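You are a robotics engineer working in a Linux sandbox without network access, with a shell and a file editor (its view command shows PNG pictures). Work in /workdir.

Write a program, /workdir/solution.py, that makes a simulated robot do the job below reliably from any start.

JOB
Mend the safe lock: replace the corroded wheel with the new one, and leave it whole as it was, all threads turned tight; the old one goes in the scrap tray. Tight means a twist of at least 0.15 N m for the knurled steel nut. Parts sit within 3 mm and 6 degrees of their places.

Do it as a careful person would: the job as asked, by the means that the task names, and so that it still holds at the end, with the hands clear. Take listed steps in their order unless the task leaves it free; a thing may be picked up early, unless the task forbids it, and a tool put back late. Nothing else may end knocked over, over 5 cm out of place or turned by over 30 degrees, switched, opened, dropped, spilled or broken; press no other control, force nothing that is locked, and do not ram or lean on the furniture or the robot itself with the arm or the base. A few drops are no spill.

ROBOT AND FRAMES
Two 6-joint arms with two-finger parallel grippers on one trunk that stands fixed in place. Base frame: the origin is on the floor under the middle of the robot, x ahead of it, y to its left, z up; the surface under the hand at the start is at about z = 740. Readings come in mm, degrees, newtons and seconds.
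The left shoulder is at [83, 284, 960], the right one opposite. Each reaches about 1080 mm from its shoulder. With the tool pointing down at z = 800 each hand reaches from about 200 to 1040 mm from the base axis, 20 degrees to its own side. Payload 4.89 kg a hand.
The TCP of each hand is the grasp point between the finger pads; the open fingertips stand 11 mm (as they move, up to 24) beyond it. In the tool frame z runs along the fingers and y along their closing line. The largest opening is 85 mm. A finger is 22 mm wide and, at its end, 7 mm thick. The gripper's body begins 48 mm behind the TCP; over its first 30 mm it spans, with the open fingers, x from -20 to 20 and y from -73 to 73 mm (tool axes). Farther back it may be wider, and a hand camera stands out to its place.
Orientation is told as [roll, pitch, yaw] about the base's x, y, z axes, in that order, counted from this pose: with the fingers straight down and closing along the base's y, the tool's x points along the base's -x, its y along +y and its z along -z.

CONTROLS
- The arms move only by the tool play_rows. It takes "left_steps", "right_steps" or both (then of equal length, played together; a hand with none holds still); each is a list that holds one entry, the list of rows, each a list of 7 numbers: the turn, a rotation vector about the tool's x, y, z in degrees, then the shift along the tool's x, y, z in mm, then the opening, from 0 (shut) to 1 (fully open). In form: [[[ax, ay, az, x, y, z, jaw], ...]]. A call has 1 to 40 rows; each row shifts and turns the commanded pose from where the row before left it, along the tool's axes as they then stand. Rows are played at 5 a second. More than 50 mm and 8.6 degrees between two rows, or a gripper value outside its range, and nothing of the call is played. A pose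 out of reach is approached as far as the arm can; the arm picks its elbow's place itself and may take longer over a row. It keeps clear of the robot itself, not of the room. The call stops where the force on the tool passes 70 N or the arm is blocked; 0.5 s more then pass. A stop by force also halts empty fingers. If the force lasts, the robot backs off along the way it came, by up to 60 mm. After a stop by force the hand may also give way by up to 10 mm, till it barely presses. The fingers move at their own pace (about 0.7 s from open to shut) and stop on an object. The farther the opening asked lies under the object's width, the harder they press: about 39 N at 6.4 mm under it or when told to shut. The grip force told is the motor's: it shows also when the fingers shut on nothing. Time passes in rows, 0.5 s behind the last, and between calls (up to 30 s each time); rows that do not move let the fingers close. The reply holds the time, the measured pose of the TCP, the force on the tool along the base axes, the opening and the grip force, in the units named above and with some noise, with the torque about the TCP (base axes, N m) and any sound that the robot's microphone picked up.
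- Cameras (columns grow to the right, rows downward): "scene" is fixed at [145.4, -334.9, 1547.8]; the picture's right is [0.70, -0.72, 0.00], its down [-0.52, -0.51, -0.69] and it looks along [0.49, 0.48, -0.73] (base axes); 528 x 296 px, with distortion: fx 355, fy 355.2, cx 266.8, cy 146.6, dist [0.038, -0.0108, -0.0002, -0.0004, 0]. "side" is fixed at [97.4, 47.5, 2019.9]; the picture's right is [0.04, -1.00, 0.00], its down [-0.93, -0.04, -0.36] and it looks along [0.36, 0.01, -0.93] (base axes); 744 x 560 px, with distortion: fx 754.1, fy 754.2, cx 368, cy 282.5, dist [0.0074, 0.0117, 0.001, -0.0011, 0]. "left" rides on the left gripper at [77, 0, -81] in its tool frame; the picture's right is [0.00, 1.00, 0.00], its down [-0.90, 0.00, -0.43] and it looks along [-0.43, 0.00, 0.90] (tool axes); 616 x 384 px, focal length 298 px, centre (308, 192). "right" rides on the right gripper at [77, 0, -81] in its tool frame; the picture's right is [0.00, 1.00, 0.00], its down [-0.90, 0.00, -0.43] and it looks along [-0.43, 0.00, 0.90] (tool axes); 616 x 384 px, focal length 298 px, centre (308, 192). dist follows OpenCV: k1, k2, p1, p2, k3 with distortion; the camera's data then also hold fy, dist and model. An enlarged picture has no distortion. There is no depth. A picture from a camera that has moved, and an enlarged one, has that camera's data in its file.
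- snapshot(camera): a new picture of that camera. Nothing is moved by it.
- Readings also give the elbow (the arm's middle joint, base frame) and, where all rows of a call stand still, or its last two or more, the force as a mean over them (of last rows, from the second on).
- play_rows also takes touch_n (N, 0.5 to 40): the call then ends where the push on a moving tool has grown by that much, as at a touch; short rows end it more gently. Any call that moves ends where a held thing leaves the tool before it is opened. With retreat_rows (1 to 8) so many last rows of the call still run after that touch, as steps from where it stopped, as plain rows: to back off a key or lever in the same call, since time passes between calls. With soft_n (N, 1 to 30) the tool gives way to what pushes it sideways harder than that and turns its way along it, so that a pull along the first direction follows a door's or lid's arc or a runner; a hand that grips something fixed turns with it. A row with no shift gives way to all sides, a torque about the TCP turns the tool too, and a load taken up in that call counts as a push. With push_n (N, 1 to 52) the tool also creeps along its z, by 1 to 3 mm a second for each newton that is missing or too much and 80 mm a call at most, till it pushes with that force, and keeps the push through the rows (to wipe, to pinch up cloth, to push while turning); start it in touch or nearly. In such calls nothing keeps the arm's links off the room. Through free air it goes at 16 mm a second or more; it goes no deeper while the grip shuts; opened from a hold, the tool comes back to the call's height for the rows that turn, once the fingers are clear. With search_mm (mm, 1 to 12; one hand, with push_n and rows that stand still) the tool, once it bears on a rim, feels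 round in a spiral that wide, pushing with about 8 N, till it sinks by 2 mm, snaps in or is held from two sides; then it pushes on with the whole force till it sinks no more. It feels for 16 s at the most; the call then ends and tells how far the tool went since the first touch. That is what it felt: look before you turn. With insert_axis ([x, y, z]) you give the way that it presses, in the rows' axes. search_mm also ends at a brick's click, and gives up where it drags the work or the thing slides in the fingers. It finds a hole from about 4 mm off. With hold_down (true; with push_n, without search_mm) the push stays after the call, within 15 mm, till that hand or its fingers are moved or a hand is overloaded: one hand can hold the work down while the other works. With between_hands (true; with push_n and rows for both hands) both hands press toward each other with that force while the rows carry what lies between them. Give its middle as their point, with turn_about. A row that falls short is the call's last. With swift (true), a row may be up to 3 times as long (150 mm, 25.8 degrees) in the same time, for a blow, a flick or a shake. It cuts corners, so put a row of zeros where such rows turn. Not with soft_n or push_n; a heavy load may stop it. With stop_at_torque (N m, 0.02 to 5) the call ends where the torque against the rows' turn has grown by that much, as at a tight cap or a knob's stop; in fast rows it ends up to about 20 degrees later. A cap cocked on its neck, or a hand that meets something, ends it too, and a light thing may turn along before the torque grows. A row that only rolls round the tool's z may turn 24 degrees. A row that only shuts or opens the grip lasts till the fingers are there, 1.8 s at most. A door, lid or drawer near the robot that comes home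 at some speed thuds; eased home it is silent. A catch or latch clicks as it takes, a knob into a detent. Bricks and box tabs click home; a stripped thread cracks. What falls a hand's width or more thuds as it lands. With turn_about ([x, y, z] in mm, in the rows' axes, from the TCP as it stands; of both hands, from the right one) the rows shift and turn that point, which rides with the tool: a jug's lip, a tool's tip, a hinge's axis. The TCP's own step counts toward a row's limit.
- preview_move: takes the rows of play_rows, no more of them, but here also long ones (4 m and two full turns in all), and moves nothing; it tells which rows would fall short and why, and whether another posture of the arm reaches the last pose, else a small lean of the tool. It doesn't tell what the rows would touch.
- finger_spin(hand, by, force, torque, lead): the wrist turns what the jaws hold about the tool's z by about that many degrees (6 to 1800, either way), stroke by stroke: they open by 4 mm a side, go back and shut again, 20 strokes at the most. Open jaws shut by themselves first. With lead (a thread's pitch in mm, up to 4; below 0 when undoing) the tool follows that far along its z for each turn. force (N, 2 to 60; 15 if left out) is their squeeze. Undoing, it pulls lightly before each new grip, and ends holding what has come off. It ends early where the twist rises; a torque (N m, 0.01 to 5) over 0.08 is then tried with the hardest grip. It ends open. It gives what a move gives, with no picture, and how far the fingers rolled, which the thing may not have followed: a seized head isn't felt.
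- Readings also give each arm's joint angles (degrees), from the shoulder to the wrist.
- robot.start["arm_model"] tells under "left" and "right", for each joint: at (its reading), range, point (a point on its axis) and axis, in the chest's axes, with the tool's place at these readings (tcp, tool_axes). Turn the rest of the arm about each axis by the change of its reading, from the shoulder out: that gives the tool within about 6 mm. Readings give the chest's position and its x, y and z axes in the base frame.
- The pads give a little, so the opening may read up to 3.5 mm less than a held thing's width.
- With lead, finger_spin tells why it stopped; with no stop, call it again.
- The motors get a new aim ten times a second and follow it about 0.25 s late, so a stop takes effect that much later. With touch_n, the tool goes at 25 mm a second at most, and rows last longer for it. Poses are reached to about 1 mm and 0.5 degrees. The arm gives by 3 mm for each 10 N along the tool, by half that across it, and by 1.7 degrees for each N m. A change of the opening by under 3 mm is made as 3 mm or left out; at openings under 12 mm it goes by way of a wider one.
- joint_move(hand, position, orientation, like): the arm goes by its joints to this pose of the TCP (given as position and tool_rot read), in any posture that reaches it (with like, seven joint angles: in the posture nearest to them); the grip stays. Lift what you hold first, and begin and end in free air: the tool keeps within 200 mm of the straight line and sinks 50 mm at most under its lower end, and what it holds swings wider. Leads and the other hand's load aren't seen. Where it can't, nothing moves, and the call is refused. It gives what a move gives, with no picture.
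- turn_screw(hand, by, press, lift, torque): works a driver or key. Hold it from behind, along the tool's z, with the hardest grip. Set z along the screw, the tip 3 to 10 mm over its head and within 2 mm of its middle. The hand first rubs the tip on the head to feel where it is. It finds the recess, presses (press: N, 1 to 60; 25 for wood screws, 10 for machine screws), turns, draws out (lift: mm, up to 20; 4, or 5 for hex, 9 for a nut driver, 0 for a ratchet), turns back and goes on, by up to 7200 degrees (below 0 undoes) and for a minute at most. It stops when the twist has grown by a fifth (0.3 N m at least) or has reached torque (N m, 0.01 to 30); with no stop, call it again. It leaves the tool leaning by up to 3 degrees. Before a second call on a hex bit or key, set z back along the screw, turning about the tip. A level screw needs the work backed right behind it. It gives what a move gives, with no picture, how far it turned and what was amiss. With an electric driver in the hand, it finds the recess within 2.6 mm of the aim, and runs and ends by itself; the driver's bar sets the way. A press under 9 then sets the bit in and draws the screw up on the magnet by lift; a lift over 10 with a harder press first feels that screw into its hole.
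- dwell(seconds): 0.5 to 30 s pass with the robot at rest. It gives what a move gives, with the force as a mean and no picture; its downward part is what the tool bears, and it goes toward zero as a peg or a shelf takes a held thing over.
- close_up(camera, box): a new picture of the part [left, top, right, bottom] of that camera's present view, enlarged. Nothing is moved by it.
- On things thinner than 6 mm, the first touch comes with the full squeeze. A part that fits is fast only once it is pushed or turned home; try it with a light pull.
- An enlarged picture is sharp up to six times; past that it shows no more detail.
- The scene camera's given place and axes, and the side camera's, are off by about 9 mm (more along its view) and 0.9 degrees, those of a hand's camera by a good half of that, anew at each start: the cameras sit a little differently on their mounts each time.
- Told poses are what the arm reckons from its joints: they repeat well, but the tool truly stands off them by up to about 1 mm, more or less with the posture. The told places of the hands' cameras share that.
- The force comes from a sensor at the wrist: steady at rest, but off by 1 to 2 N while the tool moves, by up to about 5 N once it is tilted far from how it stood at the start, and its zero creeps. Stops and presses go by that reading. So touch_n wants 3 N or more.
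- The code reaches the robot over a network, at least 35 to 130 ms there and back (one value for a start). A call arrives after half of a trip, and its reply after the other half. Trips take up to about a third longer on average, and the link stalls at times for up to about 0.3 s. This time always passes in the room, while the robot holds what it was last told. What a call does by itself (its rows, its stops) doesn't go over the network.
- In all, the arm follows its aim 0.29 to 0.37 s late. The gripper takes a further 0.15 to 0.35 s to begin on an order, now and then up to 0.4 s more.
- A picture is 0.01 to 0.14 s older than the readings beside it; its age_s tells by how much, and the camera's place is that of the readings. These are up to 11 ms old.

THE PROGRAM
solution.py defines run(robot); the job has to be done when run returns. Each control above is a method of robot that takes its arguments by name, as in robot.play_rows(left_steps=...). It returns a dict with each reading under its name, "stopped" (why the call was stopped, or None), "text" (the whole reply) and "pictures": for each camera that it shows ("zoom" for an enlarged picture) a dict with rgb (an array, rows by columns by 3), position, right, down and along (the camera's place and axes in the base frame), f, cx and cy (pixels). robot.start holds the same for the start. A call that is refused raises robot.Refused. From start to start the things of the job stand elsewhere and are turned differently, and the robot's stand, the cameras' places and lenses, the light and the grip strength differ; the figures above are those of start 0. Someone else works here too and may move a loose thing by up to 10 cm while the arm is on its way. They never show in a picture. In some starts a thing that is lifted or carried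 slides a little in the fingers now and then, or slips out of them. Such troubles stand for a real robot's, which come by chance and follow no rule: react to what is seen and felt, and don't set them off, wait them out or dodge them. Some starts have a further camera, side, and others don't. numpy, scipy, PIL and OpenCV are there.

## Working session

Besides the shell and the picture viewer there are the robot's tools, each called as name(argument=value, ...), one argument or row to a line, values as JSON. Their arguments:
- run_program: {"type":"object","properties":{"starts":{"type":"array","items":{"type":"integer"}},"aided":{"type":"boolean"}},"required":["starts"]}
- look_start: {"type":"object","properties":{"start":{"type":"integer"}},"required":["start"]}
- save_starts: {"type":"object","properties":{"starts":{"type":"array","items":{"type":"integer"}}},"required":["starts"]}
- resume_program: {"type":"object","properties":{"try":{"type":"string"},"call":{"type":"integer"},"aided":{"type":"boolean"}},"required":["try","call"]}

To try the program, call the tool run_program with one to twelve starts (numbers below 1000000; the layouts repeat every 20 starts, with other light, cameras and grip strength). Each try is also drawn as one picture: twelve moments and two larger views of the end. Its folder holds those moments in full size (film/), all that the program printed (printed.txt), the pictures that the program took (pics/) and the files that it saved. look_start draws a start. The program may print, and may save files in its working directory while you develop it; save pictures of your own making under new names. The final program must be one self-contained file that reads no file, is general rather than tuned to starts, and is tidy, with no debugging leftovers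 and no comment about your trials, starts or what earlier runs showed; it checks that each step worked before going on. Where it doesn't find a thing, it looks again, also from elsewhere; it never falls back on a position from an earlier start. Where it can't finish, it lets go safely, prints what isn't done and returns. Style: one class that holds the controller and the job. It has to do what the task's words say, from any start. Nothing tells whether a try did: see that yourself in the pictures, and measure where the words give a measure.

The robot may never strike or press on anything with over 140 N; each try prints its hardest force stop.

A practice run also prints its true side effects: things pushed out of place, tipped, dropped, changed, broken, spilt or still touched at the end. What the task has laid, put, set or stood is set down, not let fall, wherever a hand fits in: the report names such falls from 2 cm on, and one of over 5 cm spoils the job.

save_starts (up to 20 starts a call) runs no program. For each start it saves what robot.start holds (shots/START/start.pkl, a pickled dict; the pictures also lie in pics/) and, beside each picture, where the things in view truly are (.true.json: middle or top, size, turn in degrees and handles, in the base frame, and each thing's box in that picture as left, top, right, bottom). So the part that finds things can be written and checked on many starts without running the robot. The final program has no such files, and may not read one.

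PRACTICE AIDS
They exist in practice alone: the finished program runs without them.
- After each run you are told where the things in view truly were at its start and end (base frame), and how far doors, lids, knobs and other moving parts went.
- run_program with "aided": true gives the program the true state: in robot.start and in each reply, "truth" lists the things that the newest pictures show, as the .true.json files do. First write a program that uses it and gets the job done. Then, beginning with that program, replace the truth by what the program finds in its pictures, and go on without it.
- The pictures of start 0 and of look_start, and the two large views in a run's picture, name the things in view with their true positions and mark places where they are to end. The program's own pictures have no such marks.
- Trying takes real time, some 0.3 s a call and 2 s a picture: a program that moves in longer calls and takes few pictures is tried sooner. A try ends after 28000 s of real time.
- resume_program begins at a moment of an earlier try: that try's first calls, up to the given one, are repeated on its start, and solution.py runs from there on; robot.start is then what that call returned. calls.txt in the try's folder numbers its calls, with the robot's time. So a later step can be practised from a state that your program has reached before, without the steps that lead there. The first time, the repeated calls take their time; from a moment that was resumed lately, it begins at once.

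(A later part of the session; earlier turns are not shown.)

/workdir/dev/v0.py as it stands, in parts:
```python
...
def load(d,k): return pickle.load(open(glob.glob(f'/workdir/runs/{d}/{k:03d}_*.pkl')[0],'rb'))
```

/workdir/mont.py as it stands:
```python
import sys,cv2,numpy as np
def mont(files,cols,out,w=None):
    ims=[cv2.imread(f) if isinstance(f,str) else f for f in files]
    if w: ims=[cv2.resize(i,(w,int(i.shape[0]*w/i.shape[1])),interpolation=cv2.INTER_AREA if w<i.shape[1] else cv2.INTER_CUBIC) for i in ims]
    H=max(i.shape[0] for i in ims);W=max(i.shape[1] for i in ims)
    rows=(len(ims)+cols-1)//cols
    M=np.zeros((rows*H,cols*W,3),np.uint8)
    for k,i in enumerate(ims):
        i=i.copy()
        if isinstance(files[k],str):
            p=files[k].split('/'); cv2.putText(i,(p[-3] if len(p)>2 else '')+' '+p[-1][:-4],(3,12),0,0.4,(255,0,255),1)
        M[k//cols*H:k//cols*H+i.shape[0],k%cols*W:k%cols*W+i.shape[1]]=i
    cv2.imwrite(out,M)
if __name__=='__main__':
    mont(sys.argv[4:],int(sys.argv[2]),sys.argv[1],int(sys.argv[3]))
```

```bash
        self.jaws(min(self.reading("gripper_width").item() + 6, WIDE_OPEN))
        self.lift(20)

    def find_bolt_side(self):
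        """Shut, the lock looks the same from two sides; open, it shows which is which."""
        self.face(apply(self.lock.pose, self.lock.middle), 200, pitch=0)
        view = self.look(apply(self.lock.pose, self.lock.shape.points))
        about = frame(yaw=180)
        same, turned = (recognise(view, self.lock, [pose], 12, LEVEL)[0]
                        for pose in (self.lock.pose, self.lock.pose @ about))
        if turned > max(same, SEEN):
            self.lock.pose, self.cover.pose = self.lock.pose @ about, self.cover.pose @ about

    def is_corroded(self, wheel):
        self.locate(self.lock)
        pose = self.pose_of(wheel)
        return tint_of(self.look(apply(pose, wheel.patch)), wheel.patch, pose) == "rust"

    def mend(self):
        self.survey()
        removed = [*self.nuts, self.cover, self.arm, self.cam]
        for part in removed:
            self.persist(self.take_out, part)
            if part is self.cover:
                self.find_bolt_side()
        for wheel in self.wheels:
            if self.is_corroded(wheel):
                break
            self.persist(self.take_out, wheel)
            removed.append(wheel)
        else:
            raise Setback("no wheel looks corroded")
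        wheel.name, wheel.tint = "corroded wheel", "rust"
        self.spare.seat, self.spare.rise = wheel.seat, wheel.rise
        self.persist(self.scrap, wheel)
        for part in (self.spare, *reversed(removed)):
            self.persist(self.put_in, part)

    def run(self):
        try:
            self.mend()
            self.rest()
            print("The lock is mended and shut, and the corroded wheel lies in the scrap tray.")
        except Setback as setback:
            print(f"The job is not done: {setback}.")
            self.recover()
            self.rest()


def run(robot):
    LockMender(robot).run()
E
python - <<'E'
s=open('a_geom.py').read()
s=s.replace('''def apply(pose, points):''','''def between(first, second, pace):
    """Poses on the straight way to the second, at most pace and a row's turn apart."""
    step = step_between(first, second)
    count = 1 + int(max(np.linalg.norm(step[:3]) / pace, np.linalg.norm(step[3:]) / 8.3))
    return [first @ twist(step * (k + 1) / count) for k in range(count)]


def apply(pose, points):''')
open('a_geom.py','w').write(s)
s=open('c_vis.py').read()
s=s.replace('''def sample(image, pixels):''','''def box_around(view, points, margin=14.0):
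    """The part of the picture, of its own proportions, that holds these points."""
    size = np.array(view.rgb.shape[1::-1])
    pixels = project(view, points)
    margin *= view.focal / np.linalg.norm(points.mean(0) - view.pose[:3, 3])
    span = size * np.clip(((np.ptp(pixels, axis=0) + 2 * margin) / size).max(), 1 / 6, 0.98)
    corner = np.clip((pixels.min(0) + pixels.max(0) - span) / 2, 0, size - span)
    return [int(value) for value in (*corner, *(corner + span))]


def sample(image, pixels):''')
s=s.replace('''poses[0][:2, 3], yaw_of''','''poses[0][:3, 3], yaw_of''').replace('''frame([x[6], x[7], 0], x[8])
''','''frame(x[6:9], x[9])
''')
s=s.replace('''    best = optimize.least_squares(misfit, start, x_scale=1.0)
    x = best.x
    return twist(x[:6]), frame([x[6], x[7], 0], x[8]), np.sqrt(np.mean(best.fun ** 2))''','''    best = optimize.least_squares(misfit, start).x
    return twist(best[:6]), frame(best[6:9], best[9])''')
open('c_vis.py','w').write(s)
E
cat > e_dev.py <<'E'


# ======================= development only =======================
import pickle, time, traceback, functools, os
def log(*a):
    with open("log.txt","a") as f: f.write(" ".join(map(str,a))+"\n")
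def ps(P):
    if P is None: return 'None'
    r,p,y=Rotation.from_matrix(P[:3,:3]).as_euler('xyz',degrees=True)
    return '[%.1f %.1f %.1f|r%.1f p%.1f y%.1f]'%(*P[:3,3],r,p,y)
def brief(a):
    if isinstance(a,SimpleNamespace): return getattr(a,'name',getattr(a,'side','ns'))
    if isinstance(a,np.ndarray): return ps(a) if a.shape==(4,4) else str(np.round(a,1)) if a.size<7 else 'arr'
    return '%.1f'%a if isinstance(a,float) else str(a)
_recognise=recognise
def recognise(view,thing,guesses,radius,*a,**k):
    t=time.process_time(); s,P=_recognise(view,thing,guesses,radius,*a,**k)
    log('      rec #%d'%view.n,thing.name,'%.2f'%s,ps(P),'n=%d %.1fs'%(len(guesses),time.process_time()-t))
    im=np.ascontiguousarray(view.rgb[:,:,::-1].astype(np.uint8))
    if P is not None:
        p,_,_,c=edge_offsets(view,placed(thing.shape,P),.35)
        for q,w in zip(project(view,p),c): cv2.circle(im,(int(q[0]*16),int(q[1]*16)),16,(0,255,0) if w>.4 else (255,0,255),-1,cv2.LINE_AA,4)
    cv2.putText(im,'%d %s %.2f'%(view.n,thing.name,s),(4,22),0,.7,(0,255,255),2); cv2.imwrite('r%03d.jpg'%view.n,im)
    return s,P
class Dev(LockMender):
    n=0; calls=0; depth=0
    def call(s,control,**k):
        r=super().call(control,**k); s.calls+=1
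        if control not in('snapshot','close_up'):
            l=s.readings;h=s.hand.side
            log('        c%d'%s.calls,*[f'{a}={len(b[0]) if "steps" in a else b}'.replace('_steps','') for a,b in k.items() if a!='hand'],'t%.0f'%l['time_s'],ps(s.tool()),'F',*l[h+'_contact_force'],'Tz',l[h+'_ft_torque'][2],'w',l[h+'_gripper_width'],l[h+'_grip_force'],
                *[x.replace('the force on the tool changed by as much','TOUCH')[:75] for x in r['text'].split('chest axes')[1].split('\n')[1:]])
        return r
    def look(s,points=None):
        v=super().look(points); s.n+=1; v.n=s.n
        pickle.dump(dict(rgb=v.rgb.astype(np.uint8),told=v.told,pose=v.pose,focal=v.focal,centre=v.centre,screens=v.screens,tool=s.tool(),hand=s.hand.side,table=s.hand.table,truth=s.readings.get('truth')),open('v%03d.pkl'%s.n,'wb'))
        return v
    def save(s):
        d={k:v for k,v in s.__dict__.items() if k not in('robot','readings')}
        pickle.dump(d,open('state%d.pkl'%s.calls,'wb')); log('STATE',s.calls)
    def calibrate(s):
        r=super().calibrate(); log('CAL',s.hand.side,np.round(step_between(np.eye(4),s.hand.mount),2),'table %.2f'%s.hand.table,ps(s.lock.pose)); return r
    def update(s,t):
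        r=super().update(t)
        if t is s.load: log('      held',ps(s.held))
        return r
_fm=fit_mount
def fit_mount(*a):
    r=_fm(*a); log('      mount',np.round(step_between(np.eye(4),r[0]),2),ps(r[1])); return r
def traced(name):
    f=getattr(Dev,name)
    def g(s,*a,**k):
        log(' '*s.depth+name.upper(),*map(brief,a)); s.depth+=1
        try:
            r=f(s,*a,**k)
            if r is not None: log(' '*s.depth+name,'->',brief(r))
            return r
        except Setback as e:
            if not hasattr(e,'told'): e.told=1; log('!!! SETBACK',name,e)
            raise
        finally: s.depth-=1
    setattr(Dev,name,g)
for _n in 'search locate sits_right approach pick set_down set_aside feed is_fast unscrew start_thread tighten take_out pick_upright scrap put_in recover is_corroded'.split():
    if hasattr(Dev,_n): traced(_n)
def run(robot):
    t=time.time()
    try: Dev(robot).run()
    except Exception: log(traceback.format_exc()); print(traceback.format_exc()[-600:])
    log('END real %.0f cpu %.0f'%(time.time()-t,time.process_time()))
E
cat > /workdir/build.sh <<'E'
cd /workdir/dev
cat a_geom.py > /tmp/s.py; printf '\n' >> /tmp/s.py; cat b_shapes.py >> /tmp/s.py; printf '\n' >> /tmp/s.py; cat c_vis.py d_ctrl.py >> /tmp/s.py
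cp /tmp/s.py final.py
cat /tmp/s.py "$@" > ../solution.py
E
sh /workdir/build.sh e_dev.py; cd /workdir; python - <<'E'
import pickle,solution as S
class R: 
    start=pickle.load(open('shots/0/start.pkl','rb'))
m=S.LockMender(R); print(m.hands[0].camera.round(2), m.hands[1].shoulder, [(p.name,round(p.radius,3),len(p.shape.points)) for p in m.parts], len(m.lock.shape.points))
E
wc -l dev/final.py
```

```text
[[  0.     0.9    0.43 -76.7 ]
 [  1.    -0.    -0.     0.1 ]
 [ -0.     0.43  -0.9   81.  ]
 [  0.     0.     0.     1.  ]] [  60.1 -420.2  960.2] [('nut', np.float64(10.782), 146), ('nut', np.float64(10.782), 146), ('cover', np.float64(63.679), 453), ('drop arm', np.float64(26.834), 248), ('drive cam', np.float64(26.009), 326), ('wheel', np.float64(26.081), 324), ('wheel', np.float64(26.081), 324), ('wheel', np.float64(26.081), 324), ('new wheel', np.float64(26.081), 324)] 1395
1257 dev/final.py
```

run_program(
  starts=[0,4,8,1],
)

```text
start 0: the program ran to its end; ended at 952 s after 584 calls; force stops 0; side effects: none; picture: runs/009_start0/film.png
truly, at the start (base frame, mm): wheel middle [512.0, 248.0, 761.0], turned -107.0 degrees; safe lock cover middle [635.0, 20.0, 784.0], turned -90.0 degrees; knurled steel nut middle [662.0, 62.0, 809.0], turned -90.0 degrees; knurled steel nut middle [608.0, -22.0, 809.0], turned -90.0 degrees; scrap top [546.0, -200.0, 744.0], turned -65.0 degrees; scrap tray middle [546.0, -200.0, 752.0], turned -65.0 degrees; safe lock parts board middle [596.0, 301.0, 748.0], turned -107.0 degrees; safe lock plate middle [635.0, 20.0, 775.0], turned -90.0 degrees; safe lock leaflet middle [865.0, 20.0, 873.0], turned -90.0 degrees
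truly, at the end (base frame, mm): wheel middle [635.0, 34.0, 759.0], turned -90.0 degrees; wheel middle [636.0, 34.0, 768.0], turned -90.0 degrees; wheel middle [636.0, 34.0, 777.0], turned -91.0 degrees; drive cam middle [636.0, 34.0, 786.0], turned -91.0 degrees; blue drop arm middle [651.0, 2.0, 790.0], turned -90.0 degrees; safe lock cover middle [430.0, -64.0, 772.0], turned -90.0 degrees; knurled steel nut middle [526.0, 92.0, 746.0], turned -108.0 degrees; knurled steel nut middle [514.0, 20.0, 746.0], turned -104.0 degrees; corroded wheel middle [545.0, -200.0, 748.0], turned -90.0 degrees; scrap top [546.0, -200.0, 744.0], turned -65.0 degrees; safe lock parts board middle [596.0, 301.0, 748.0], turned -107.0 degrees; scrap tray middle [546.0, -200.0, 752.0], turned -65.0 degrees
Trying again: the drive cam does not sit right.
Trying again: the drive cam does not sit right.
Trying again: the drive cam does not sit right.
Trying again: the drive cam does not sit right.
Trying again: the lock or the cover over it could not be made out.
Trying again: the lock or the cover over it could not be made out.
Trying again: the lock or the cover over it could not be made out.
Trying again: the lock or the cover over it could not be made out.
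Trying again: the lock or the cover over it could not be made out.
Trying again: the lock or the cover over it could not be made out.
Trying again: the lock or the cover over it could not be made out.
The job is not done: the lock or the cover over it could not be made out.

start 4: the program ran to its end; ended at 485 s after 265 calls; force stops 0; side effects: none; picture: runs/009_start4/film.png
truly, at the start (base frame, mm): wheel middle [493.0, 208.0, 761.0], turned -82.0 degrees; safe lock cover middle [635.0, 20.0, 784.0], turned -90.0 degrees; knurled steel nut middle [662.0, 62.0, 809.0], turned -90.0 degrees; knurled steel nut middle [608.0, -22.0, 809.0], turned -90.0 degrees; scrap top [638.0, -196.0, 744.0], turned -123.0 degrees; scrap tray middle [638.0, -196.0, 752.0], turned -123.0 degrees; safe lock plate middle [635.0, 20.0, 775.0], turned -90.0 degrees; safe lock parts board middle [547.0, 291.0, 748.0], turned -82.0 degrees; safe lock leaflet middle [867.0, 37.0, 873.0], turned -86.0 degrees
truly, at the end (base frame, mm): wheel middle [635.0, 33.0, 759.0], turned -90.0 degrees; wheel middle [635.0, 33.0, 768.0], turned -90.0 degrees; wheel middle [493.0, 208.0, 761.0], turned -82.0 degrees; drive cam middle [380.0, -4.0, 744.0], turned -90.0 degrees; blue drop arm middle [440.0, 56.0, 744.0], turned -90.0 degrees; safe lock cover middle [490.0, -101.0, 772.0], turned -90.0 degrees; knurled steel nut middle [526.0, 92.0, 746.0], turned -109.0 degrees; knurled steel nut middle [513.0, 20.0, 746.0], turned -103.0 degrees; corroded wheel middle [635.0, 33.0, 777.0], turned -91.0 degrees; scrap top [638.0, -196.0, 744.0], turned -123.0 degrees; safe lock parts board middle [547.0, 291.0, 748.0], turned -82.0 degrees; scrap tray middle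 [638.0, -196.0, 752.0], turned -123.0 degrees
Trying again: the left hand did not get to where it was sent.
Trying again: the left hand did not get to where it was sent.
Trying again: the left hand did not get to where it was sent.
Trying again: the left hand did not get to where it was sent.
Trying again: the left hand did not get to where it was sent.
Trying again: the left hand did not get to where it was sent.
Trying again: the left hand did not get to where it was sent.
The job is not done: the left hand did not get to where it was sent.

start 8: the program ran to its end; ended at 93 s after 35 calls; force stops 0; side effects: none; picture: runs/009_start8/film.png
truly, at the start (base frame, mm): wheel middle [592.0, 167.0, 761.0], turned -91.0 degrees; safe lock cover middle [735.0, -30.0, 784.0], turned -90.0 degrees; knurled steel nut middle [762.0, 12.0, 809.0], turned -90.0 degrees; knurled steel nut middle [708.0, -72.0, 809.0], turned -90.0 degrees; scrap top [673.0, -242.0, 744.0], turned -123.0 degrees; safe lock parts board middle [659.0, 241.0, 748.0], turned -91.0 degrees; scrap tray middle [673.0, -242.0, 752.0], turned -123.0 degrees; safe lock plate middle [735.0, -30.0, 775.0], turned -90.0 degrees
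truly, at the end (base frame, mm): wheel middle [592.0, 167.0, 761.0], turned -91.0 degrees; safe lock cover middle [735.0, -30.0, 784.0], turned -90.0 degrees; knurled steel nut middle [762.0, 12.0, 809.0], turned -90.0 degrees; knurled steel nut middle [708.0, -72.0, 809.0], turned -90.0 degrees; scrap top [673.0, -242.0, 744.0], turned -123.0 degrees; safe lock parts board middle [659.0, 241.0, 748.0], turned -91.0 degrees; scrap tray middle [673.0, -242.0, 752.0], turned -123.0 degrees
The job is not done: the left hand did not get to where it was sent.

start 1: the program ran to its end; ended at 70 s after 27 calls; force stops 0; side effects: none; picture: runs/009_start1/film.png
truly, at the start (base frame, mm): wheel middle [573.0, 139.0, 761.0], turned -102.0 degrees; safe lock cover middle [735.0, -80.0, 784.0], turned -90.0 degrees; knurled steel nut middle [762.0, -38.0, 809.0], turned -90.0 degrees; knurled steel nut middle [708.0, -122.0, 809.0], turned -90.0 degrees; scrap top [734.0, -285.0, 744.0], turned -58.0 degrees; scrap tray middle [734.0, -285.0, 752.0], turned -58.0 degrees; safe lock parts board middle [652.0, 199.0, 748.0], turned -102.0 degrees; safe lock plate middle [735.0, -80.0, 775.0], turned -90.0 degrees
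truly, at the end (base frame, mm): wheel middle [573.0, 139.0, 761.0], turned -102.0 degrees; safe lock cover middle [735.0, -80.0, 784.0], turned -90.0 degrees; knurled steel nut middle [762.0, -38.0, 809.0], turned -90.0 degrees; knurled steel nut middle [708.0, -122.0, 809.0], turned -90.0 degrees; scrap top [734.0, -285.0, 744.0], turned -58.0 degrees; scrap tray middle [734.0, -285.0, 752.0], turned -58.0 degrees; safe lock parts board middle [652.0, 199.0, 748.0], turned -102.0 degrees
The job is not done: the left hand did not get to where it was sent.
```

```bash
cd /workdir; cat runs/009_start8/log.txt | cut -c1-190; grep -h "CAL" runs/009*/log.txt
```

```text
        c1 left=10 t3 [559.9 419.6 319.3|r-0.1 p0.0 y0.1] F -0.1 -0.3 -0.2 Tz 0.0 w 85.2 0.0
SEARCH lock [620.   0.   0.]
        c2 right=15 t6 [627.3 -0.0 300.0|r0.1 p19.9 y0.2] F -0.1 -0.7 0.4 Tz 0.01 w 85.2 0.1
      rec #2 lock 0.73 [735.2 -28.2 3.1|r-0.1 p-0.3 y-0.1] n=18 0.9s
 search -> [735.2 -28.2 3.1|r-0.1 p-0.3 y-0.1]
        c5 right=25 t14 [749.4 9.8 161.6|r0.1 p-0.1 y145.7] F -0.1 -0.2 0.0 Tz 0.03 w 85.2 0.1
      rec #3 lock 0.65 [732.7 -31.2 2.4|r0.4 p0.4 y-0.3] n=9 0.4s
        c7 right=17 t18 [715.0 36.5 147.2|r-0.1 p25.0 y70.6] F -0.2 -1.0 0.3 Tz -0.05 w 85.2 0.0
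      rec #4 lock 0.72 [731.5 -28.2 2.7|r-0.1 p0.0 y-0.2] n=9 0.4s
        c9 right=15 t23 [736.7 -70.1 161.7|r0.1 p-12.1 y20.6] F -0.1 0.1 -0.2 Tz 0.03 w 85.2 0.0
      rec #5 lock 0.66 [732.7 -27.3 2.4|r0.0 p-0.3 y-0.3] n=9 0.4s
        c11 right=15 t27 [763.4 -89.8 147.6|r0.0 p24.9 y-29.1] F 0.0 -0.7 -0.2 Tz 0.02 w 85.2 0.2
      rec #6 lock 0.68 [736.9 -27.8 2.4|r-0.5 p-0.9 y-0.3] n=9 0.4s
        c13 right=17 t32 [771.2 -47.4 161.9|r0.2 p0.2 y-104.0] F 0.0 -0.3 0.2 Tz 0.03 w 85.2 0.0
      rec #7 lock 0.71 [737.1 -29.3 3.1|r-0.3 p0.2 y-0.2] n=9 0.4s
      mount [-3.02  0.61  2.61  0.33  0.12 -0.29] [734.2 -29.3 -0.1|r0.0 p0.0 y0.1]
      mount [-3.01  0.6   2.61  0.33  0.12 -0.29] [734.2 -29.3 -0.1|r0.0 p0.0 y0.1]
      mount [-3.01  0.6   2.62  0.33  0.12 -0.29] [734.2 -29.3 -0.1|r0.0 p0.0 y0.1]
        c15 right=18 t39 [734.1 -29.2 108.2|r0.1 p-0.1 y0.1] F -0.1 -0.1 0.8 Tz 0.01 w 0.0 22.1
        c16 right=16 touch_n=4 t42 [733.9 -29.2 99.8|r0.1 p-0.1 y0.1] F -0.6 0.1 0.0 Tz 0.04 w 0.0 21.9 stopped in row 13 (right hand): TOUCH as was asked; the commanded pose now 
CAL right [-3.01  0.6   2.62  0.33  0.12 -0.29] table 739.60 [734.2 -29.3 0.0|r0.0 p0.0 y0.1]
        c17 right=19 t46 [559.9 -418.8 321.6|r-0.0 p0.1 y0.1] F -0.6 -0.2 0.7 Tz 0.02 w 85.2 0.1
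        c18 left=21 t51 [772.0 -14.2 158.2|r-0.1 p0.1 y100.5] F -0.9 -0.4 -0.5 Tz -0.01 w 85.2 0.0
      rec #8 lock 0.61 [737.2 -18.8 -9.6|r0.3 p-0.0 y-0.4] n=9 0.4s
        c20 left=17 t56 [765.3 29.8 144.4|r0.0 p25.2 y25.3] F -0.5 -0.9 0.3 Tz -0.01 w 85.2 0.0
      rec #9 lock 0.69 [740.6 -33.1 -12.7|r-0.5 p0.1 y-0.3] n=9 0.4s
        c22 left=15 t60 [705.0 -60.0 158.1|r-0.0 p-12.1 y-24.4] F -0.2 -0.5 -0.6 Tz 0.01 w 85.2 0.1
      rec #10 lock 0.65 [743.4 -40.3 -7.5|r-0.6 p-0.3 y-0.6] n=9 0.4s
        c24 left=15 t64 [708.6 -88.9 145.6|r0.4 p22.1 y-70.9] F -1.1 1.0 1.0 Tz -0.04 w 85.2 0.1
      rec #11 lock 0.71 [731.0 -38.1 -12.7|r-0.6 p0.3 y-0.3] n=9 0.4s
        c26 left=17 t69 [747.0 -68.4 157.9|r-0.1 p-0.3 y-149.6] F -0.7 -0.1 -0.1 Tz -0.01 w 85.2 0.0
      rec #12 lock 0.63 [722.2 -31.2 -9.4|r-0.1 p0.9 y-0.6] n=9 0.4s
      mount [  3.18  -3.8  -12.82   0.35   0.51  -0.25] [734.0 -30.3 -0.1|r0.0 p0.0 y-0.1]
      mount [  3.18  -3.81 -12.81   0.35   0.51  -0.25] [734.0 -30.3 -0.1|r0.0 p0.0 y-0.1]
      mount [  3.18  -3.81 -12.81   0.35   0.51  -0.25] [734.0 -30.3 -0.1|r0.0 p0.0 y-0.1]
        c28 left=23 t77 [734.5 -30.4 109.0|r-0.2 p-0.1 y0.0] F -0.6 0.0 0.5 Tz 0.01 w 0.0 33.8
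        c29 left=16 touch_n=4 t80 [734.5 -30.7 99.8|r-0.2 p-0.1 y0.0] F -0.5 -0.6 1.1 Tz 0.02 w 0.0 33.8 stopped in row 13 (left hand): TOUCH as was asked; the commanded pose now l
CAL left [  3.18  -3.81 -12.81   0.35   0.51  -0.25] table 739.60 [734.0 -30.3 0.0|r0.0 p0.0 y-0.1]
        c30 left=14 t84 [611.9 -30.3 320.4|r0.0 p20.0 y0.1] F -1.3 -0.4 -0.2 Tz -0.02 w 85.2 0.2
SEARCH new wheel [734.  -30.3   0. ]
        c32 left=9 t86 [694.2 -29.3 306.6|r-0.1 p19.9 y0.1] F -1.2 -0.1 0.2 Tz -0.01 w 85.2 0.1
!!! SETBACK search the left hand did not get to where it was sent
RECOVER
        c33 left=1 t87 [693.9 -29.4 306.8|r0.0 p19.9 y0.1] F -1.1 -0.3 0.3 Tz -0.01 w 85.2 0.0
        c34 left=3 t88 [692.2 -28.7 312.9|r-0.1 p19.8 y0.1] F -0.8 0.4 -0.4 Tz 0.01 w 85.2 0.2
        c35 left=20 t92 [560.9 420.2 318.4|r-0.2 p-0.1 y0.0] F -0.7 -0.2 0.0 Tz 0.0 w 85.2 0.1
END real 80 cpu 9
CAL right [ 0.27  0.32 10.45 -0.44  0.17  0.02] table 739.20 [635.0 19.9 0.0|r0.0 p0.0 y-0.0]
CAL left [-0.57  3.56 -1.54  0.26 -0.17  0.39] table 740.40 [635.4 20.0 0.0|r0.0 p0.0 y0.0]
CAL right [ 5.55  3.01 -4.37 -0.67 -0.45  0.03] table 739.20 [734.1 -80.3 0.0|r0.0 p0.0 y0.1]
CAL right [-1.46  6.34 -5.12 -0.04 -0.01  0.54] table 740.40 [634.9 19.7 0.0|r0.0 p0.0 y-0.0]
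CAL left [ 4.34 -3.19  0.64 -0.52  0.1   0.37] table 740.30 [634.9 19.9 0.0|r0.0 p0.0 y-0.0]
CAL right [-3.01  0.6   2.62  0.33  0.12 -0.29] table 739.60 [734.2 -29.3 0.0|r0.0 p0.0 y0.1]
CAL left [  3.18  -3.81 -12.81   0.35   0.51  -0.25] table 739.60 [734.0 -30.3 0.0|r0.0 p0.0 y-0.1]
```

```bash
cd /workdir; grep -v "^        c" runs/009_start0/log.txt | grep -v "IS_FAST\|approach ->\|set_down ->\|APPROACH\|LOCATE" | sed -n '20,150p' | cut -c1-110; grep -B8 -m1 SETBACK runs/009_start4/log.txt | cut -c1-220
```

```text
      mount [-0.57  3.56 -1.54  0.26 -0.17  0.39] [635.4 20.0 0.9|r0.0 p0.0 y0.0]
CAL left [-0.57  3.56 -1.54  0.26 -0.17  0.39] table 740.40 [635.4 20.0 0.0|r0.0 p0.0 y0.0]
SEARCH new wheel [635.4  20.    0. ]
      rec #15 new wheel 0.00 None n=8 0.2s
      rec #16 new wheel 0.00 None n=8 0.1s
      rec #17 new wheel 0.00 None n=8 0.1s
      rec #18 new wheel 0.00 None n=8 0.1s
      rec #19 new wheel 0.00 None n=8 0.1s
      rec #20 new wheel 0.00 None n=8 0.1s
      rec #21 new wheel 0.00 None n=8 0.1s
      rec #22 new wheel 0.00 None n=8 0.1s
      rec #23 new wheel 0.00 None n=8 0.1s
      rec #25 new wheel 0.00 None n=136 0.4s
      rec #26 new wheel 0.00 None n=136 0.4s
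      rec #27 new wheel 0.00 None n=136 0.4s
      rec #28 new wheel 0.00 None n=136 0.3s
      rec #29 new wheel 0.00 None n=136 0.4s
      rec #30 new wheel 0.00 None n=136 0.3s
      rec #31 new wheel 0.00 None n=136 0.4s
      rec #32 new wheel 0.00 None n=136 0.3s
      rec #33 new wheel 0.00 None n=136 0.4s
      rec #35 new wheel 0.84 [512.5 248.7 14.3|r-1.1 p-0.9 y-16.8] n=8 0.2s
 search -> [512.5 248.7 14.3|r-1.1 p-0.9 y-16.8]
SEARCH scrap tray [635.4  20.    0. ]
      rec #37 scrap tray 0.50 [548.2 -197.8 0.9|r0.8 p-2.2 y112.0] n=18 0.1s
      rec #38 scrap tray 0.43 [636.8 21.2 -3.0|r-3.1 p-1.5 y90.1] n=18 0.1s
      rec #39 scrap tray 0.43 [639.3 19.1 5.3|r-0.7 p0.5 y90.0] n=18 0.1s
      rec #40 scrap tray 0.45 [638.9 18.3 6.9|r-0.1 p2.9 y90.2] n=18 0.1s
      rec #41 scrap tray 0.41 [633.6 20.7 -5.0|r-1.0 p0.4 y90.0] n=18 0.1s
      rec #42 scrap tray 0.30 [638.6 -4.2 8.0|r0.8 p0.0 y89.7] n=18 0.1s
      rec #43 scrap tray 0.34 [649.1 34.3 -6.9|r0.0 p-1.7 y-0.1] n=18 0.1s
      rec #44 scrap tray 0.26 [635.0 32.8 0.6|r1.1 p-0.9 y89.8] n=18 0.1s
      rec #45 scrap tray 0.28 [715.5 14.7 -6.4|r1.0 p0.3 y89.9] n=18 0.1s
      rec #47 scrap tray 0.45 [642.1 20.9 -4.0|r0.5 p-3.5 y89.5] n=18 0.1s
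      rec #48 scrap tray 0.49 [638.6 20.0 -4.2|r0.7 p0.6 y90.1] n=18 0.1s
      rec #49 scrap tray 0.49 [639.0 20.2 -3.6|r0.1 p-0.1 y90.1] n=18 0.1s
      rec #50 scrap tray 0.52 [638.2 20.2 -5.0|r1.6 p-0.3 y89.9] n=18 0.1s
 search -> [638.2 20.2 -5.0|r1.6 p-0.3 y89.9]
TAKE_OUT nut 0
 PICK nut 0
      rec #51 lock 0.63 [635.1 19.8 1.1|r0.1 p-0.2 y0.1] n=1 0.2s
  UNSCREW nut
    is_fast -> True
    is_fast -> True
    is_fast -> True
    is_fast -> False
      rec #52 nut 0.80 [608.3 -22.3 86.6|r-0.1 p-0.9 y134.4] n=10 0.1s
      held [-0.3 0.1 -30.8|r0.1 p-1.0 y-0.0]
 SET_ASIDE nut
  SET_DOWN nut [514.2 19.9 30.8|r0.0 p1.0 y0.1]
TAKE_OUT nut 0
 PICK nut 0
      rec #53 lock 0.66 [635.2 20.0 0.3|r0.0 p-0.1 y-0.0] n=1 0.1s
  UNSCREW nut
    is_fast -> True
    is_fast -> True
    is_fast -> True
    is_fast -> False
      rec #54 nut 0.83 [662.7 61.0 88.1|r0.3 p-0.8 y142.5] n=10 0.1s
      held [-0.8 0.2 -29.2|r0.1 p-0.7 y-0.0]
 SET_ASIDE nut
  SET_DOWN nut [526.5 91.8 29.2|r0.0 p0.7 y-0.0]
TAKE_OUT cover 0
 PICK cover 0
      rec #55 lock 0.72 [635.2 20.2 0.8|r0.1 p-0.2 y0.1] n=1 0.1s
      rec #56 cover 0.76 [635.1 20.5 77.4|r0.2 p-0.2 y0.0] n=10 0.1s
      held [0.5 0.2 -75.8|r0.0 p-0.0 y-0.2]
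 SET_ASIDE cover
  SET_DOWN cover [428.9 -64.3 75.8|r-0.0 p0.0 y0.3]
      rec #57 lock 0.65 [635.8 19.9 -0.2|r0.1 p-0.1 y0.1] n=1 0.3s
      rec #57 lock 0.17 [635.7 4.4 0.2|r0.0 p-0.0 y-179.8] n=1 0.2s
TAKE_OUT drop arm 0
 PICK drop arm 0
      rec #58 lock 0.65 [635.9 20.1 0.4|r0.2 p-0.3 y-0.0] n=1 0.2s
      rec #59 drop arm 0.73 [651.5 -12.2 62.9|r-1.7 p0.2 y0.1] n=10 0.1s
      held [0.0 0.2 -25.6|r-1.8 p0.6 y90.4]
 SET_ASIDE drop arm
  SET_DOWN drop arm [441.7 65.7 25.4|r0.0 p1.8 y-90.4]
TAKE_OUT drive cam 0
 PICK drive cam 0
      rec #60 lock 0.69 [635.7 19.6 -0.0|r0.1 p-0.2 y0.1] n=1 0.2s
      rec #61 drive cam 0.73 [635.3 33.4 60.1|r-0.5 p-0.8 y50.9] n=10 0.1s
      held [0.2 -0.2 -29.2|r-0.6 p-0.6 y50.8]
 SET_ASIDE drive cam
  SET_DOWN drive cam [405.8 163.9 29.1|r0.0 p0.8 y-50.7]
IS_CORRODED wheel
      rec #62 lock 0.66 [635.7 19.8 -0.0|r0.1 p-0.2 y0.2] n=1 0.2s
 is_corroded -> True
SCRAP corroded wheel 0
      rec #64 scrap tray 0.34 [635.5 7.3 -4.5|r1.5 p-0.4 y90.1] n=1 0.0s
  SEARCH scrap tray [638.2  20.2  -5. ]
      rec #66 scrap tray 0.48 [547.6 -201.5 -1.6|r2.2 p0.6 y117.2] n=18 0.1s
      rec #67 scrap tray 0.44 [639.5 9.5 -10.4|r-3.9 p-0.7 y90.0] n=18 0.1s
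      rec #68 scrap tray 0.37 [638.0 10.2 0.3|r1.2 p1.4 y90.3] n=18 0.1s
      rec #69 scrap tray 0.31 [637.5 30.1 -0.1|r2.3 p-1.5 y90.1] n=18 0.1s
      rec #70 scrap tray 0.26 [641.5 11.0 0.4|r0.4 p-1.4 y90.4] n=18 0.1s
      rec #71 scrap tray 0.34 [632.4 9.2 -6.3|r-0.3 p-0.7 y90.1] n=18 0.1s
      rec #72 scrap tray 0.34 [645.9 10.1 -15.9|r-0.7 p-0.4 y90.4] n=18 0.1s
      rec #73 scrap tray 0.44 [635.6 10.8 -5.8|r-1.4 p3.7 y90.4] n=18 0.1s
      rec #74 scrap tray 0.27 [619.7 28.1 -9.9|r-0.5 p-1.1 y90.4] n=18 0.1s
      rec #76 scrap tray 0.42 [637.8 9.8 -10.9|r-0.3 p-1.2 y89.8] n=18 0.1s
      rec #77 scrap tray 0.38 [638.7 11.6 -2.5|r0.9 p-0.2 y90.2] n=18 0.2s
      rec #78 scrap tray 0.48 [637.6 12.6 -13.3|r-0.5 p0.3 y90.1] n=18 0.1s
      rec #79 scrap tray 0.36 [637.8 31.8 -11.1|r-0.3 p-0.7 y89.9] n=18 0.1s
      rec #80 scrap tray 0.29 [644.6 12.4 -10.8|r0.3 p0.4 y90.5] n=18 0.1s
      rec #81 scrap tray 0.38 [635.6 12.3 -5.5|r0.2 p-0.5 y90.2] n=18 0.1s
      rec #82 scrap tray 0.26 [643.5 11.4 -1.6|r0.2 p0.1 y90.6] n=18 0.1s
      rec #83 scrap tray 0.40 [637.5 13.3 -7.7|r-3.0 p-4.1 y91.3] n=18 0.1s
      rec #84 scrap tray 0.26 [625.8 33.4 -1.0|r0.1 p-0.5 y0.5] n=18 0.1s
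      rec #86 scrap tray 0.50 [637.9 8.6 -10.8|r0.0 p1.3 y89.9] n=18 0.1s
      rec #87 scrap tray 0.50 [637.9 10.1 -8.2|r0.6 p0.7 y89.8] n=18 0.1s
      rec #88 scrap tray 0.37 [647.9 44.2 -6.3|r0.8 p-0.3 y-0.0] n=18 0.1s
      rec #89 scrap tray 0.40 [631.9 16.2 1.9|r0.7 p-2.0 y89.6] n=18 0.1s
      rec #90 scrap tray 0.49 [638.1 9.2 -9.8|r-0.2 p1.1 y89.9] n=18 0.1s
      rec #91 scrap tray 0.45 [638.2 15.3 0.2|r-0.9 p-1.7 y90.2] n=18 0.1s
      rec #92 scrap tray 0.37 [631.2 17.6 4.5|r1.2 p-2.6 y89.4] n=18 0.1s
      rec #93 scrap tray 0.19 [538.6 51.6 -2.0|r-0.5 p-1.3 y90.1] n=18 0.1s
      rec #94 scrap tray 0.36 [646.0 44.5 -5.5|r0.8 p-1.8 y0.2] n=18 0.1s
      rec #96 scrap tray 0.64 [546.7 -201.8 -3.0|r4.3 p3.1 y113.5] n=18 0.1s
   search -> [546.7 -201.8 -3.0|r4.3 p3.1 y113.5]
      rec #97 scrap tray 0.74 [545.4 -200.2 0.7|r-0.1 p0.1 y114.9] n=1 0.0s
 PICK_UPRIGHT corroded wheel 0 [545.4 -200.2 4.2|r0.0 p0.0 y0.2]
  PICK corroded wheel 0
      rec #98 lock 0.67 [634.9 19.6 -0.2|r-0.1 p-0.0 y0.0] n=1 0.2s
      rec #99 corroded wheel 0.73 [635.1 33.5 60.5|r0.0 p-0.2 y-0.0] n=10 0.1s
      held [0.2 0.1 -28.6|r0.0 p0.2 y0.2]
      rec #100 scrap tray 0.59 [544.7 -200.4 0.6|r-0.3 p-0.0 y115.0] n=1 0.0s
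 SET_DOWN corroded wheel [545.3 -200.3 32.7|r-0.0 p-0.2 y-0.2]
      rec #101 scrap tray 0.76 [545.6 -200.2 0.5|r-0.1 p0.0 y115.0] n=1 0.0s
      rec #102 corroded wheel 0.82 [545.7 -200.3 2.8|r-0.9 p-0.6 y-0.0] n=9 0.3s
PUT_IN new wheel 0
      rec #57 lock 0.65 [635.0 19.5 -0.8|r0.4 p0.2 y0.3] n=1 0.2s
 is_corroded -> True
SCRAP corroded wheel 0
 LOCATE scrap tray
        c211 left=11 t394 [811.2 92.3 139.8|r0.2 p0.2 y0.0] F -0.1 0.5 -0.3 Tz -0.02 w 85.0 0.1
      rec #59 scrap tray 0.24 [813.4 91.5 8.9|r0.7 p2.6 y-86.3] n=1 0.0s
  SEARCH scrap tray [802.2  91.7   8.8]
        c213 left=10 t396 [807.9 93.3 253.8|r0.1 p14.0 y0.0] F -0.1 -0.1 -0.1 Tz -0.03 w 85.0 0.0
!!! SETBACK search the left hand did not get to where it was sent
```

```bash
cd /workdir; cat > rv.py <<'E'
import sys,glob,pickle,os,cv2,numpy as np
from mont import mont
ims=[]
for a in sys.argv[1:]:
    d,ns=a.split(':')
    for n in ns.split(','):
        f=f'runs/{d}/r{int(n):03d}.jpg'
        if os.path.exists(f): im=cv2.imread(f)
        else:
            im=np.ascontiguousarray(pickle.load(open(f'runs/{d}/v{int(n):03d}.pkl','rb'))['rgb'][:,:,::-1]); cv2.putText(im,n,(4,22),0,.7,(0,255,255),2)
        ims.append(im)
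mont(ims,min(3,len(ims)),'pics/m.png',520 if len(ims)>4 else 616)
E
python rv.py 009_start0:14,15,24,25,37,61; grep -v "^        c" runs/009_start0/log.txt | grep -v "IS_FAST\|approach ->\|set_down ->\|APPROACH\|LOCATE" | sed -n '150,200p' | cut -c1-110; grep -A12 -m1 "FEED cover" runs/009_start0/log.txt | cut -c1-150;  grep -A14 -m1 "FEED drop" runs/009_start0/log.txt | cut -c1-150
```

```text
PUT_IN new wheel 0
 PICK_UPRIGHT new wheel 0 [634.9 33.7 32.7|r-0.1 p-0.0 y0.0]
  PICK new wheel 0
      rec #103 new wheel 0.81 [512.2 248.4 16.4|r0.1 p-0.7 y-16.7] n=9 0.3s
      rec #104 new wheel 0.77 [512.2 249.0 27.9|r0.0 p-0.9 y-17.1] n=10 0.1s
      held [-0.1 0.3 -28.8|r-0.3 p-0.3 y-0.7]
 FEED new wheel 1.8
      rec #105 lock 0.67 [635.6 19.9 -0.3|r0.2 p-0.0 y-0.0] n=1 0.2s
      rec #106 new wheel 0.79 [634.4 33.3 63.3|r-0.3 p-0.2 y-0.5] n=10 0.1s
      held [0.5 0.4 -29.0|r-0.4 p-0.5 y-1.0]
 SITS_RIGHT new wheel
      rec #107 lock 0.65 [635.6 19.7 -0.3|r0.2 p-0.0 y0.2] n=1 0.2s
      rec #108 new wheel 0.80 [635.2 33.5 32.6|r0.4 p-0.8 y0.3] n=9 0.3s
  sits_right -> True
PUT_IN drive cam 0
 PICK_UPRIGHT drive cam 0 [635.5 33.6 41.8|r0.2 p-0.0 y0.2]
  PICK drive cam 0
      rec #109 drive cam 0.82 [405.9 164.4 -0.8|r0.6 p-0.3 y-50.7] n=9 0.3s
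      rec #110 drive cam 0.78 [405.9 164.7 -0.4|r0.4 p0.2 y-50.4] n=9 0.3s
      rec #111 drive cam 0.72 [405.9 163.9 10.0|r0.3 p-1.1 y-50.9] n=10 0.1s
      held [0.8 0.2 -29.8|r-0.3 p-1.2 y-0.3]
 FEED drive cam 1.8
      rec #112 lock 0.67 [635.6 19.7 0.1|r0.2 p-0.0 y0.1] n=1 0.2s
      rec #113 drive cam 0.77 [635.2 33.4 64.3|r0.2 p-0.1 y51.2] n=10 0.1s
      held [0.1 -0.0 -28.5|r-0.9 p-0.4 y50.8]
 SITS_RIGHT drive cam
      rec #114 lock 0.63 [635.6 19.8 -0.1|r0.1 p0.0 y0.1] n=1 0.2s
      rec #115 drive cam 0.82 [636.1 34.0 40.6|r1.6 p0.0 y-50.5] n=9 0.3s
  sits_right -> False
!!! SETBACK put_in the drive cam does not sit right
RECOVER
      rec #116 lock 0.56 [635.5 19.8 -0.1|r0.1 p0.0 y0.1] n=1 0.2s
PUT_IN drive cam 0
 PICK_UPRIGHT drive cam 0 [635.5 33.7 41.9|r0.1 p0.0 y0.1]
  PICK drive cam 0
      rec #117 drive cam 0.82 [635.6 34.2 41.6|r0.5 p-0.2 y-51.0] n=9 0.3s
      rec #118 drive cam 0.81 [636.2 34.6 54.1|r0.8 p-0.8 y-49.1] n=10 0.1s
      held [0.4 -0.1 -27.5|r0.3 p-0.7 y2.1]
 FEED drive cam 1.8
      rec #119 lock 0.68 [636.0 20.2 -0.2|r0.2 p0.0 y-0.2] n=1 0.2s
      rec #120 drive cam 0.75 [635.9 33.9 63.3|r-0.4 p-0.4 y49.2] n=10 0.1s
      held [0.7 0.1 -28.0|r-0.6 p-1.0 y50.9]
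 SITS_RIGHT drive cam
      rec #121 lock 0.64 [636.2 20.4 -0.2|r0.2 p0.1 y-0.1] n=1 0.2s
      rec #122 drive cam 0.81 [636.5 34.2 41.2|r1.2 p0.0 y-48.4] n=9 0.3s
  sits_right -> False
!!! SETBACK put_in the drive cam does not sit right
RECOVER
      rec #123 lock 0.56 [636.1 20.4 -0.1|r0.1 p0.1 y-0.2] n=1 0.2s
PUT_IN drive cam 0
 PICK_UPRIGHT drive cam 0 [636.2 34.3 41.9|r0.1 p0.1 y-0.2]
 FEED cover 1.8
        c427 left=13 t676 [636.9 19.7 154.7|r0.5 p-0.1 y0.0] F 0.2 -0.4 -1.4 Tz 0.01 w 24.1 39.1
      rec #152 lock 0.33 [636.1 20.5 -0.3|r0.3 p-0.1 y-0.3] n=1 0.3s
!!! SETBACK feed the lock or the cover over it could not be made out
RECOVER
        c429 left=5 touch_n=9 t678 [636.9 19.4 164.1|r0.5 p-0.1 y0.0] F 0.6 -0.6 -1.7 Tz 0.02 w 24.1 38.6
 SET_ASIDE cover
  SET_DOWN cover [429.7 -64.0 75.2|r0.0 p0.1 y-0.1]
        c430 left=13 t681 [429.6 -64.1 104.9|r-0.1 p0.3 y-0.5] F 1.6 -0.8 -2.0 Tz 0.02 w 24.1 38.9
        c431 left=6 touch_n=4 t683 [429.9 -63.9 84.7|r-0.1 p0.3 y-0.5] F 1.2 -0.2 -2.3 Tz 0.02 w 24.1 38.9
        c432 left=13 touch_n=4 t686 [429.7 -64.0 76.3|r-0.1 p0.3 y-0.5] F 1.0 -1.1 -1.5 Tz 0.03 w 24.1 38.5 stopped in row 9 (left hand): TOUCH as was
        c433 left=1 t686 [429.7 -64.1 76.6|r-0.1 p0.3 y-0.5] F 1.2 -0.8 -1.5 Tz 0.02 w 24.1 39.3
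        c434 left=1 t688 [429.7 -64.1 76.6|r-0.1 p0.3 y0.0] F 0.8 -0.5 0.7 Tz 0.01 w 33.8 0.0
 FEED drop arm 1.8
        c409 left=13 t648 [653.0 -11.3 92.1|r0.0 p-0.8 y-90.1] F 0.7 -0.2 0.1 Tz 0.02 w 11.9 38.4
      rec #146 lock 0.67 [636.3 20.4 -0.2|r0.1 p-0.2 y-0.2] n=1 0.2s
      rec #147 drop arm 0.76 [653.0 -11.3 65.9|r0.4 p-0.2 y-0.0] n=10 0.1s
      held [-0.3 0.0 -26.2|r1.2 p-0.2 y90.1]
        c412 left=1 t650 [652.0 -11.7 86.5|r0.3 p-1.1 y-90.1] F 0.8 -0.6 0.4 Tz 0.02 w 11.9 38.5
        c413 left=12 touch_n=5 t652 [651.8 -11.8 81.1|r0.3 p-1.1 y-90.1] F 1.1 -0.6 0.0 Tz 0.01 w 11.9 38.6 stopped in row 7 (left hand): TOUCH as was
        c414 left=8 push_n=7 t654 [651.7 -11.6 71.6|r0.3 p-1.3 y-90.1] F -0.5 0.9 6.7 Tz 0.01 w 11.9 38.5
        c415 left=1 t656 [651.6 -11.6 71.6|r0.3 p-1.1 y-90.1] F 0.8 -0.3 0.1 Tz 0.01 w 20.2 0.1
        c416 left=4 t658 [651.9 -11.6 94.2|r0.3 p-1.2 y-90.1] F 1.3 -0.5 0.2 Tz 0.0 w 20.2 0.1
 SITS_RIGHT drop arm
  LOCATE lock
        c417 left=16 t661 [645.0 20.5 141.5|r0.2 p0.2 y0.0] F 0.8 -0.5 0.0 Tz 0.01 w 85.3 0.2
      rec #148 lock 0.64 [636.3 20.4 -0.4|r0.3 p-0.2 y-0.1] n=1 0.3s
      rec #149 drop arm 0.84 [651.8 -12.0 46.4|r-2.0 p-1.4 y-0.5] n=9 0.1s
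```

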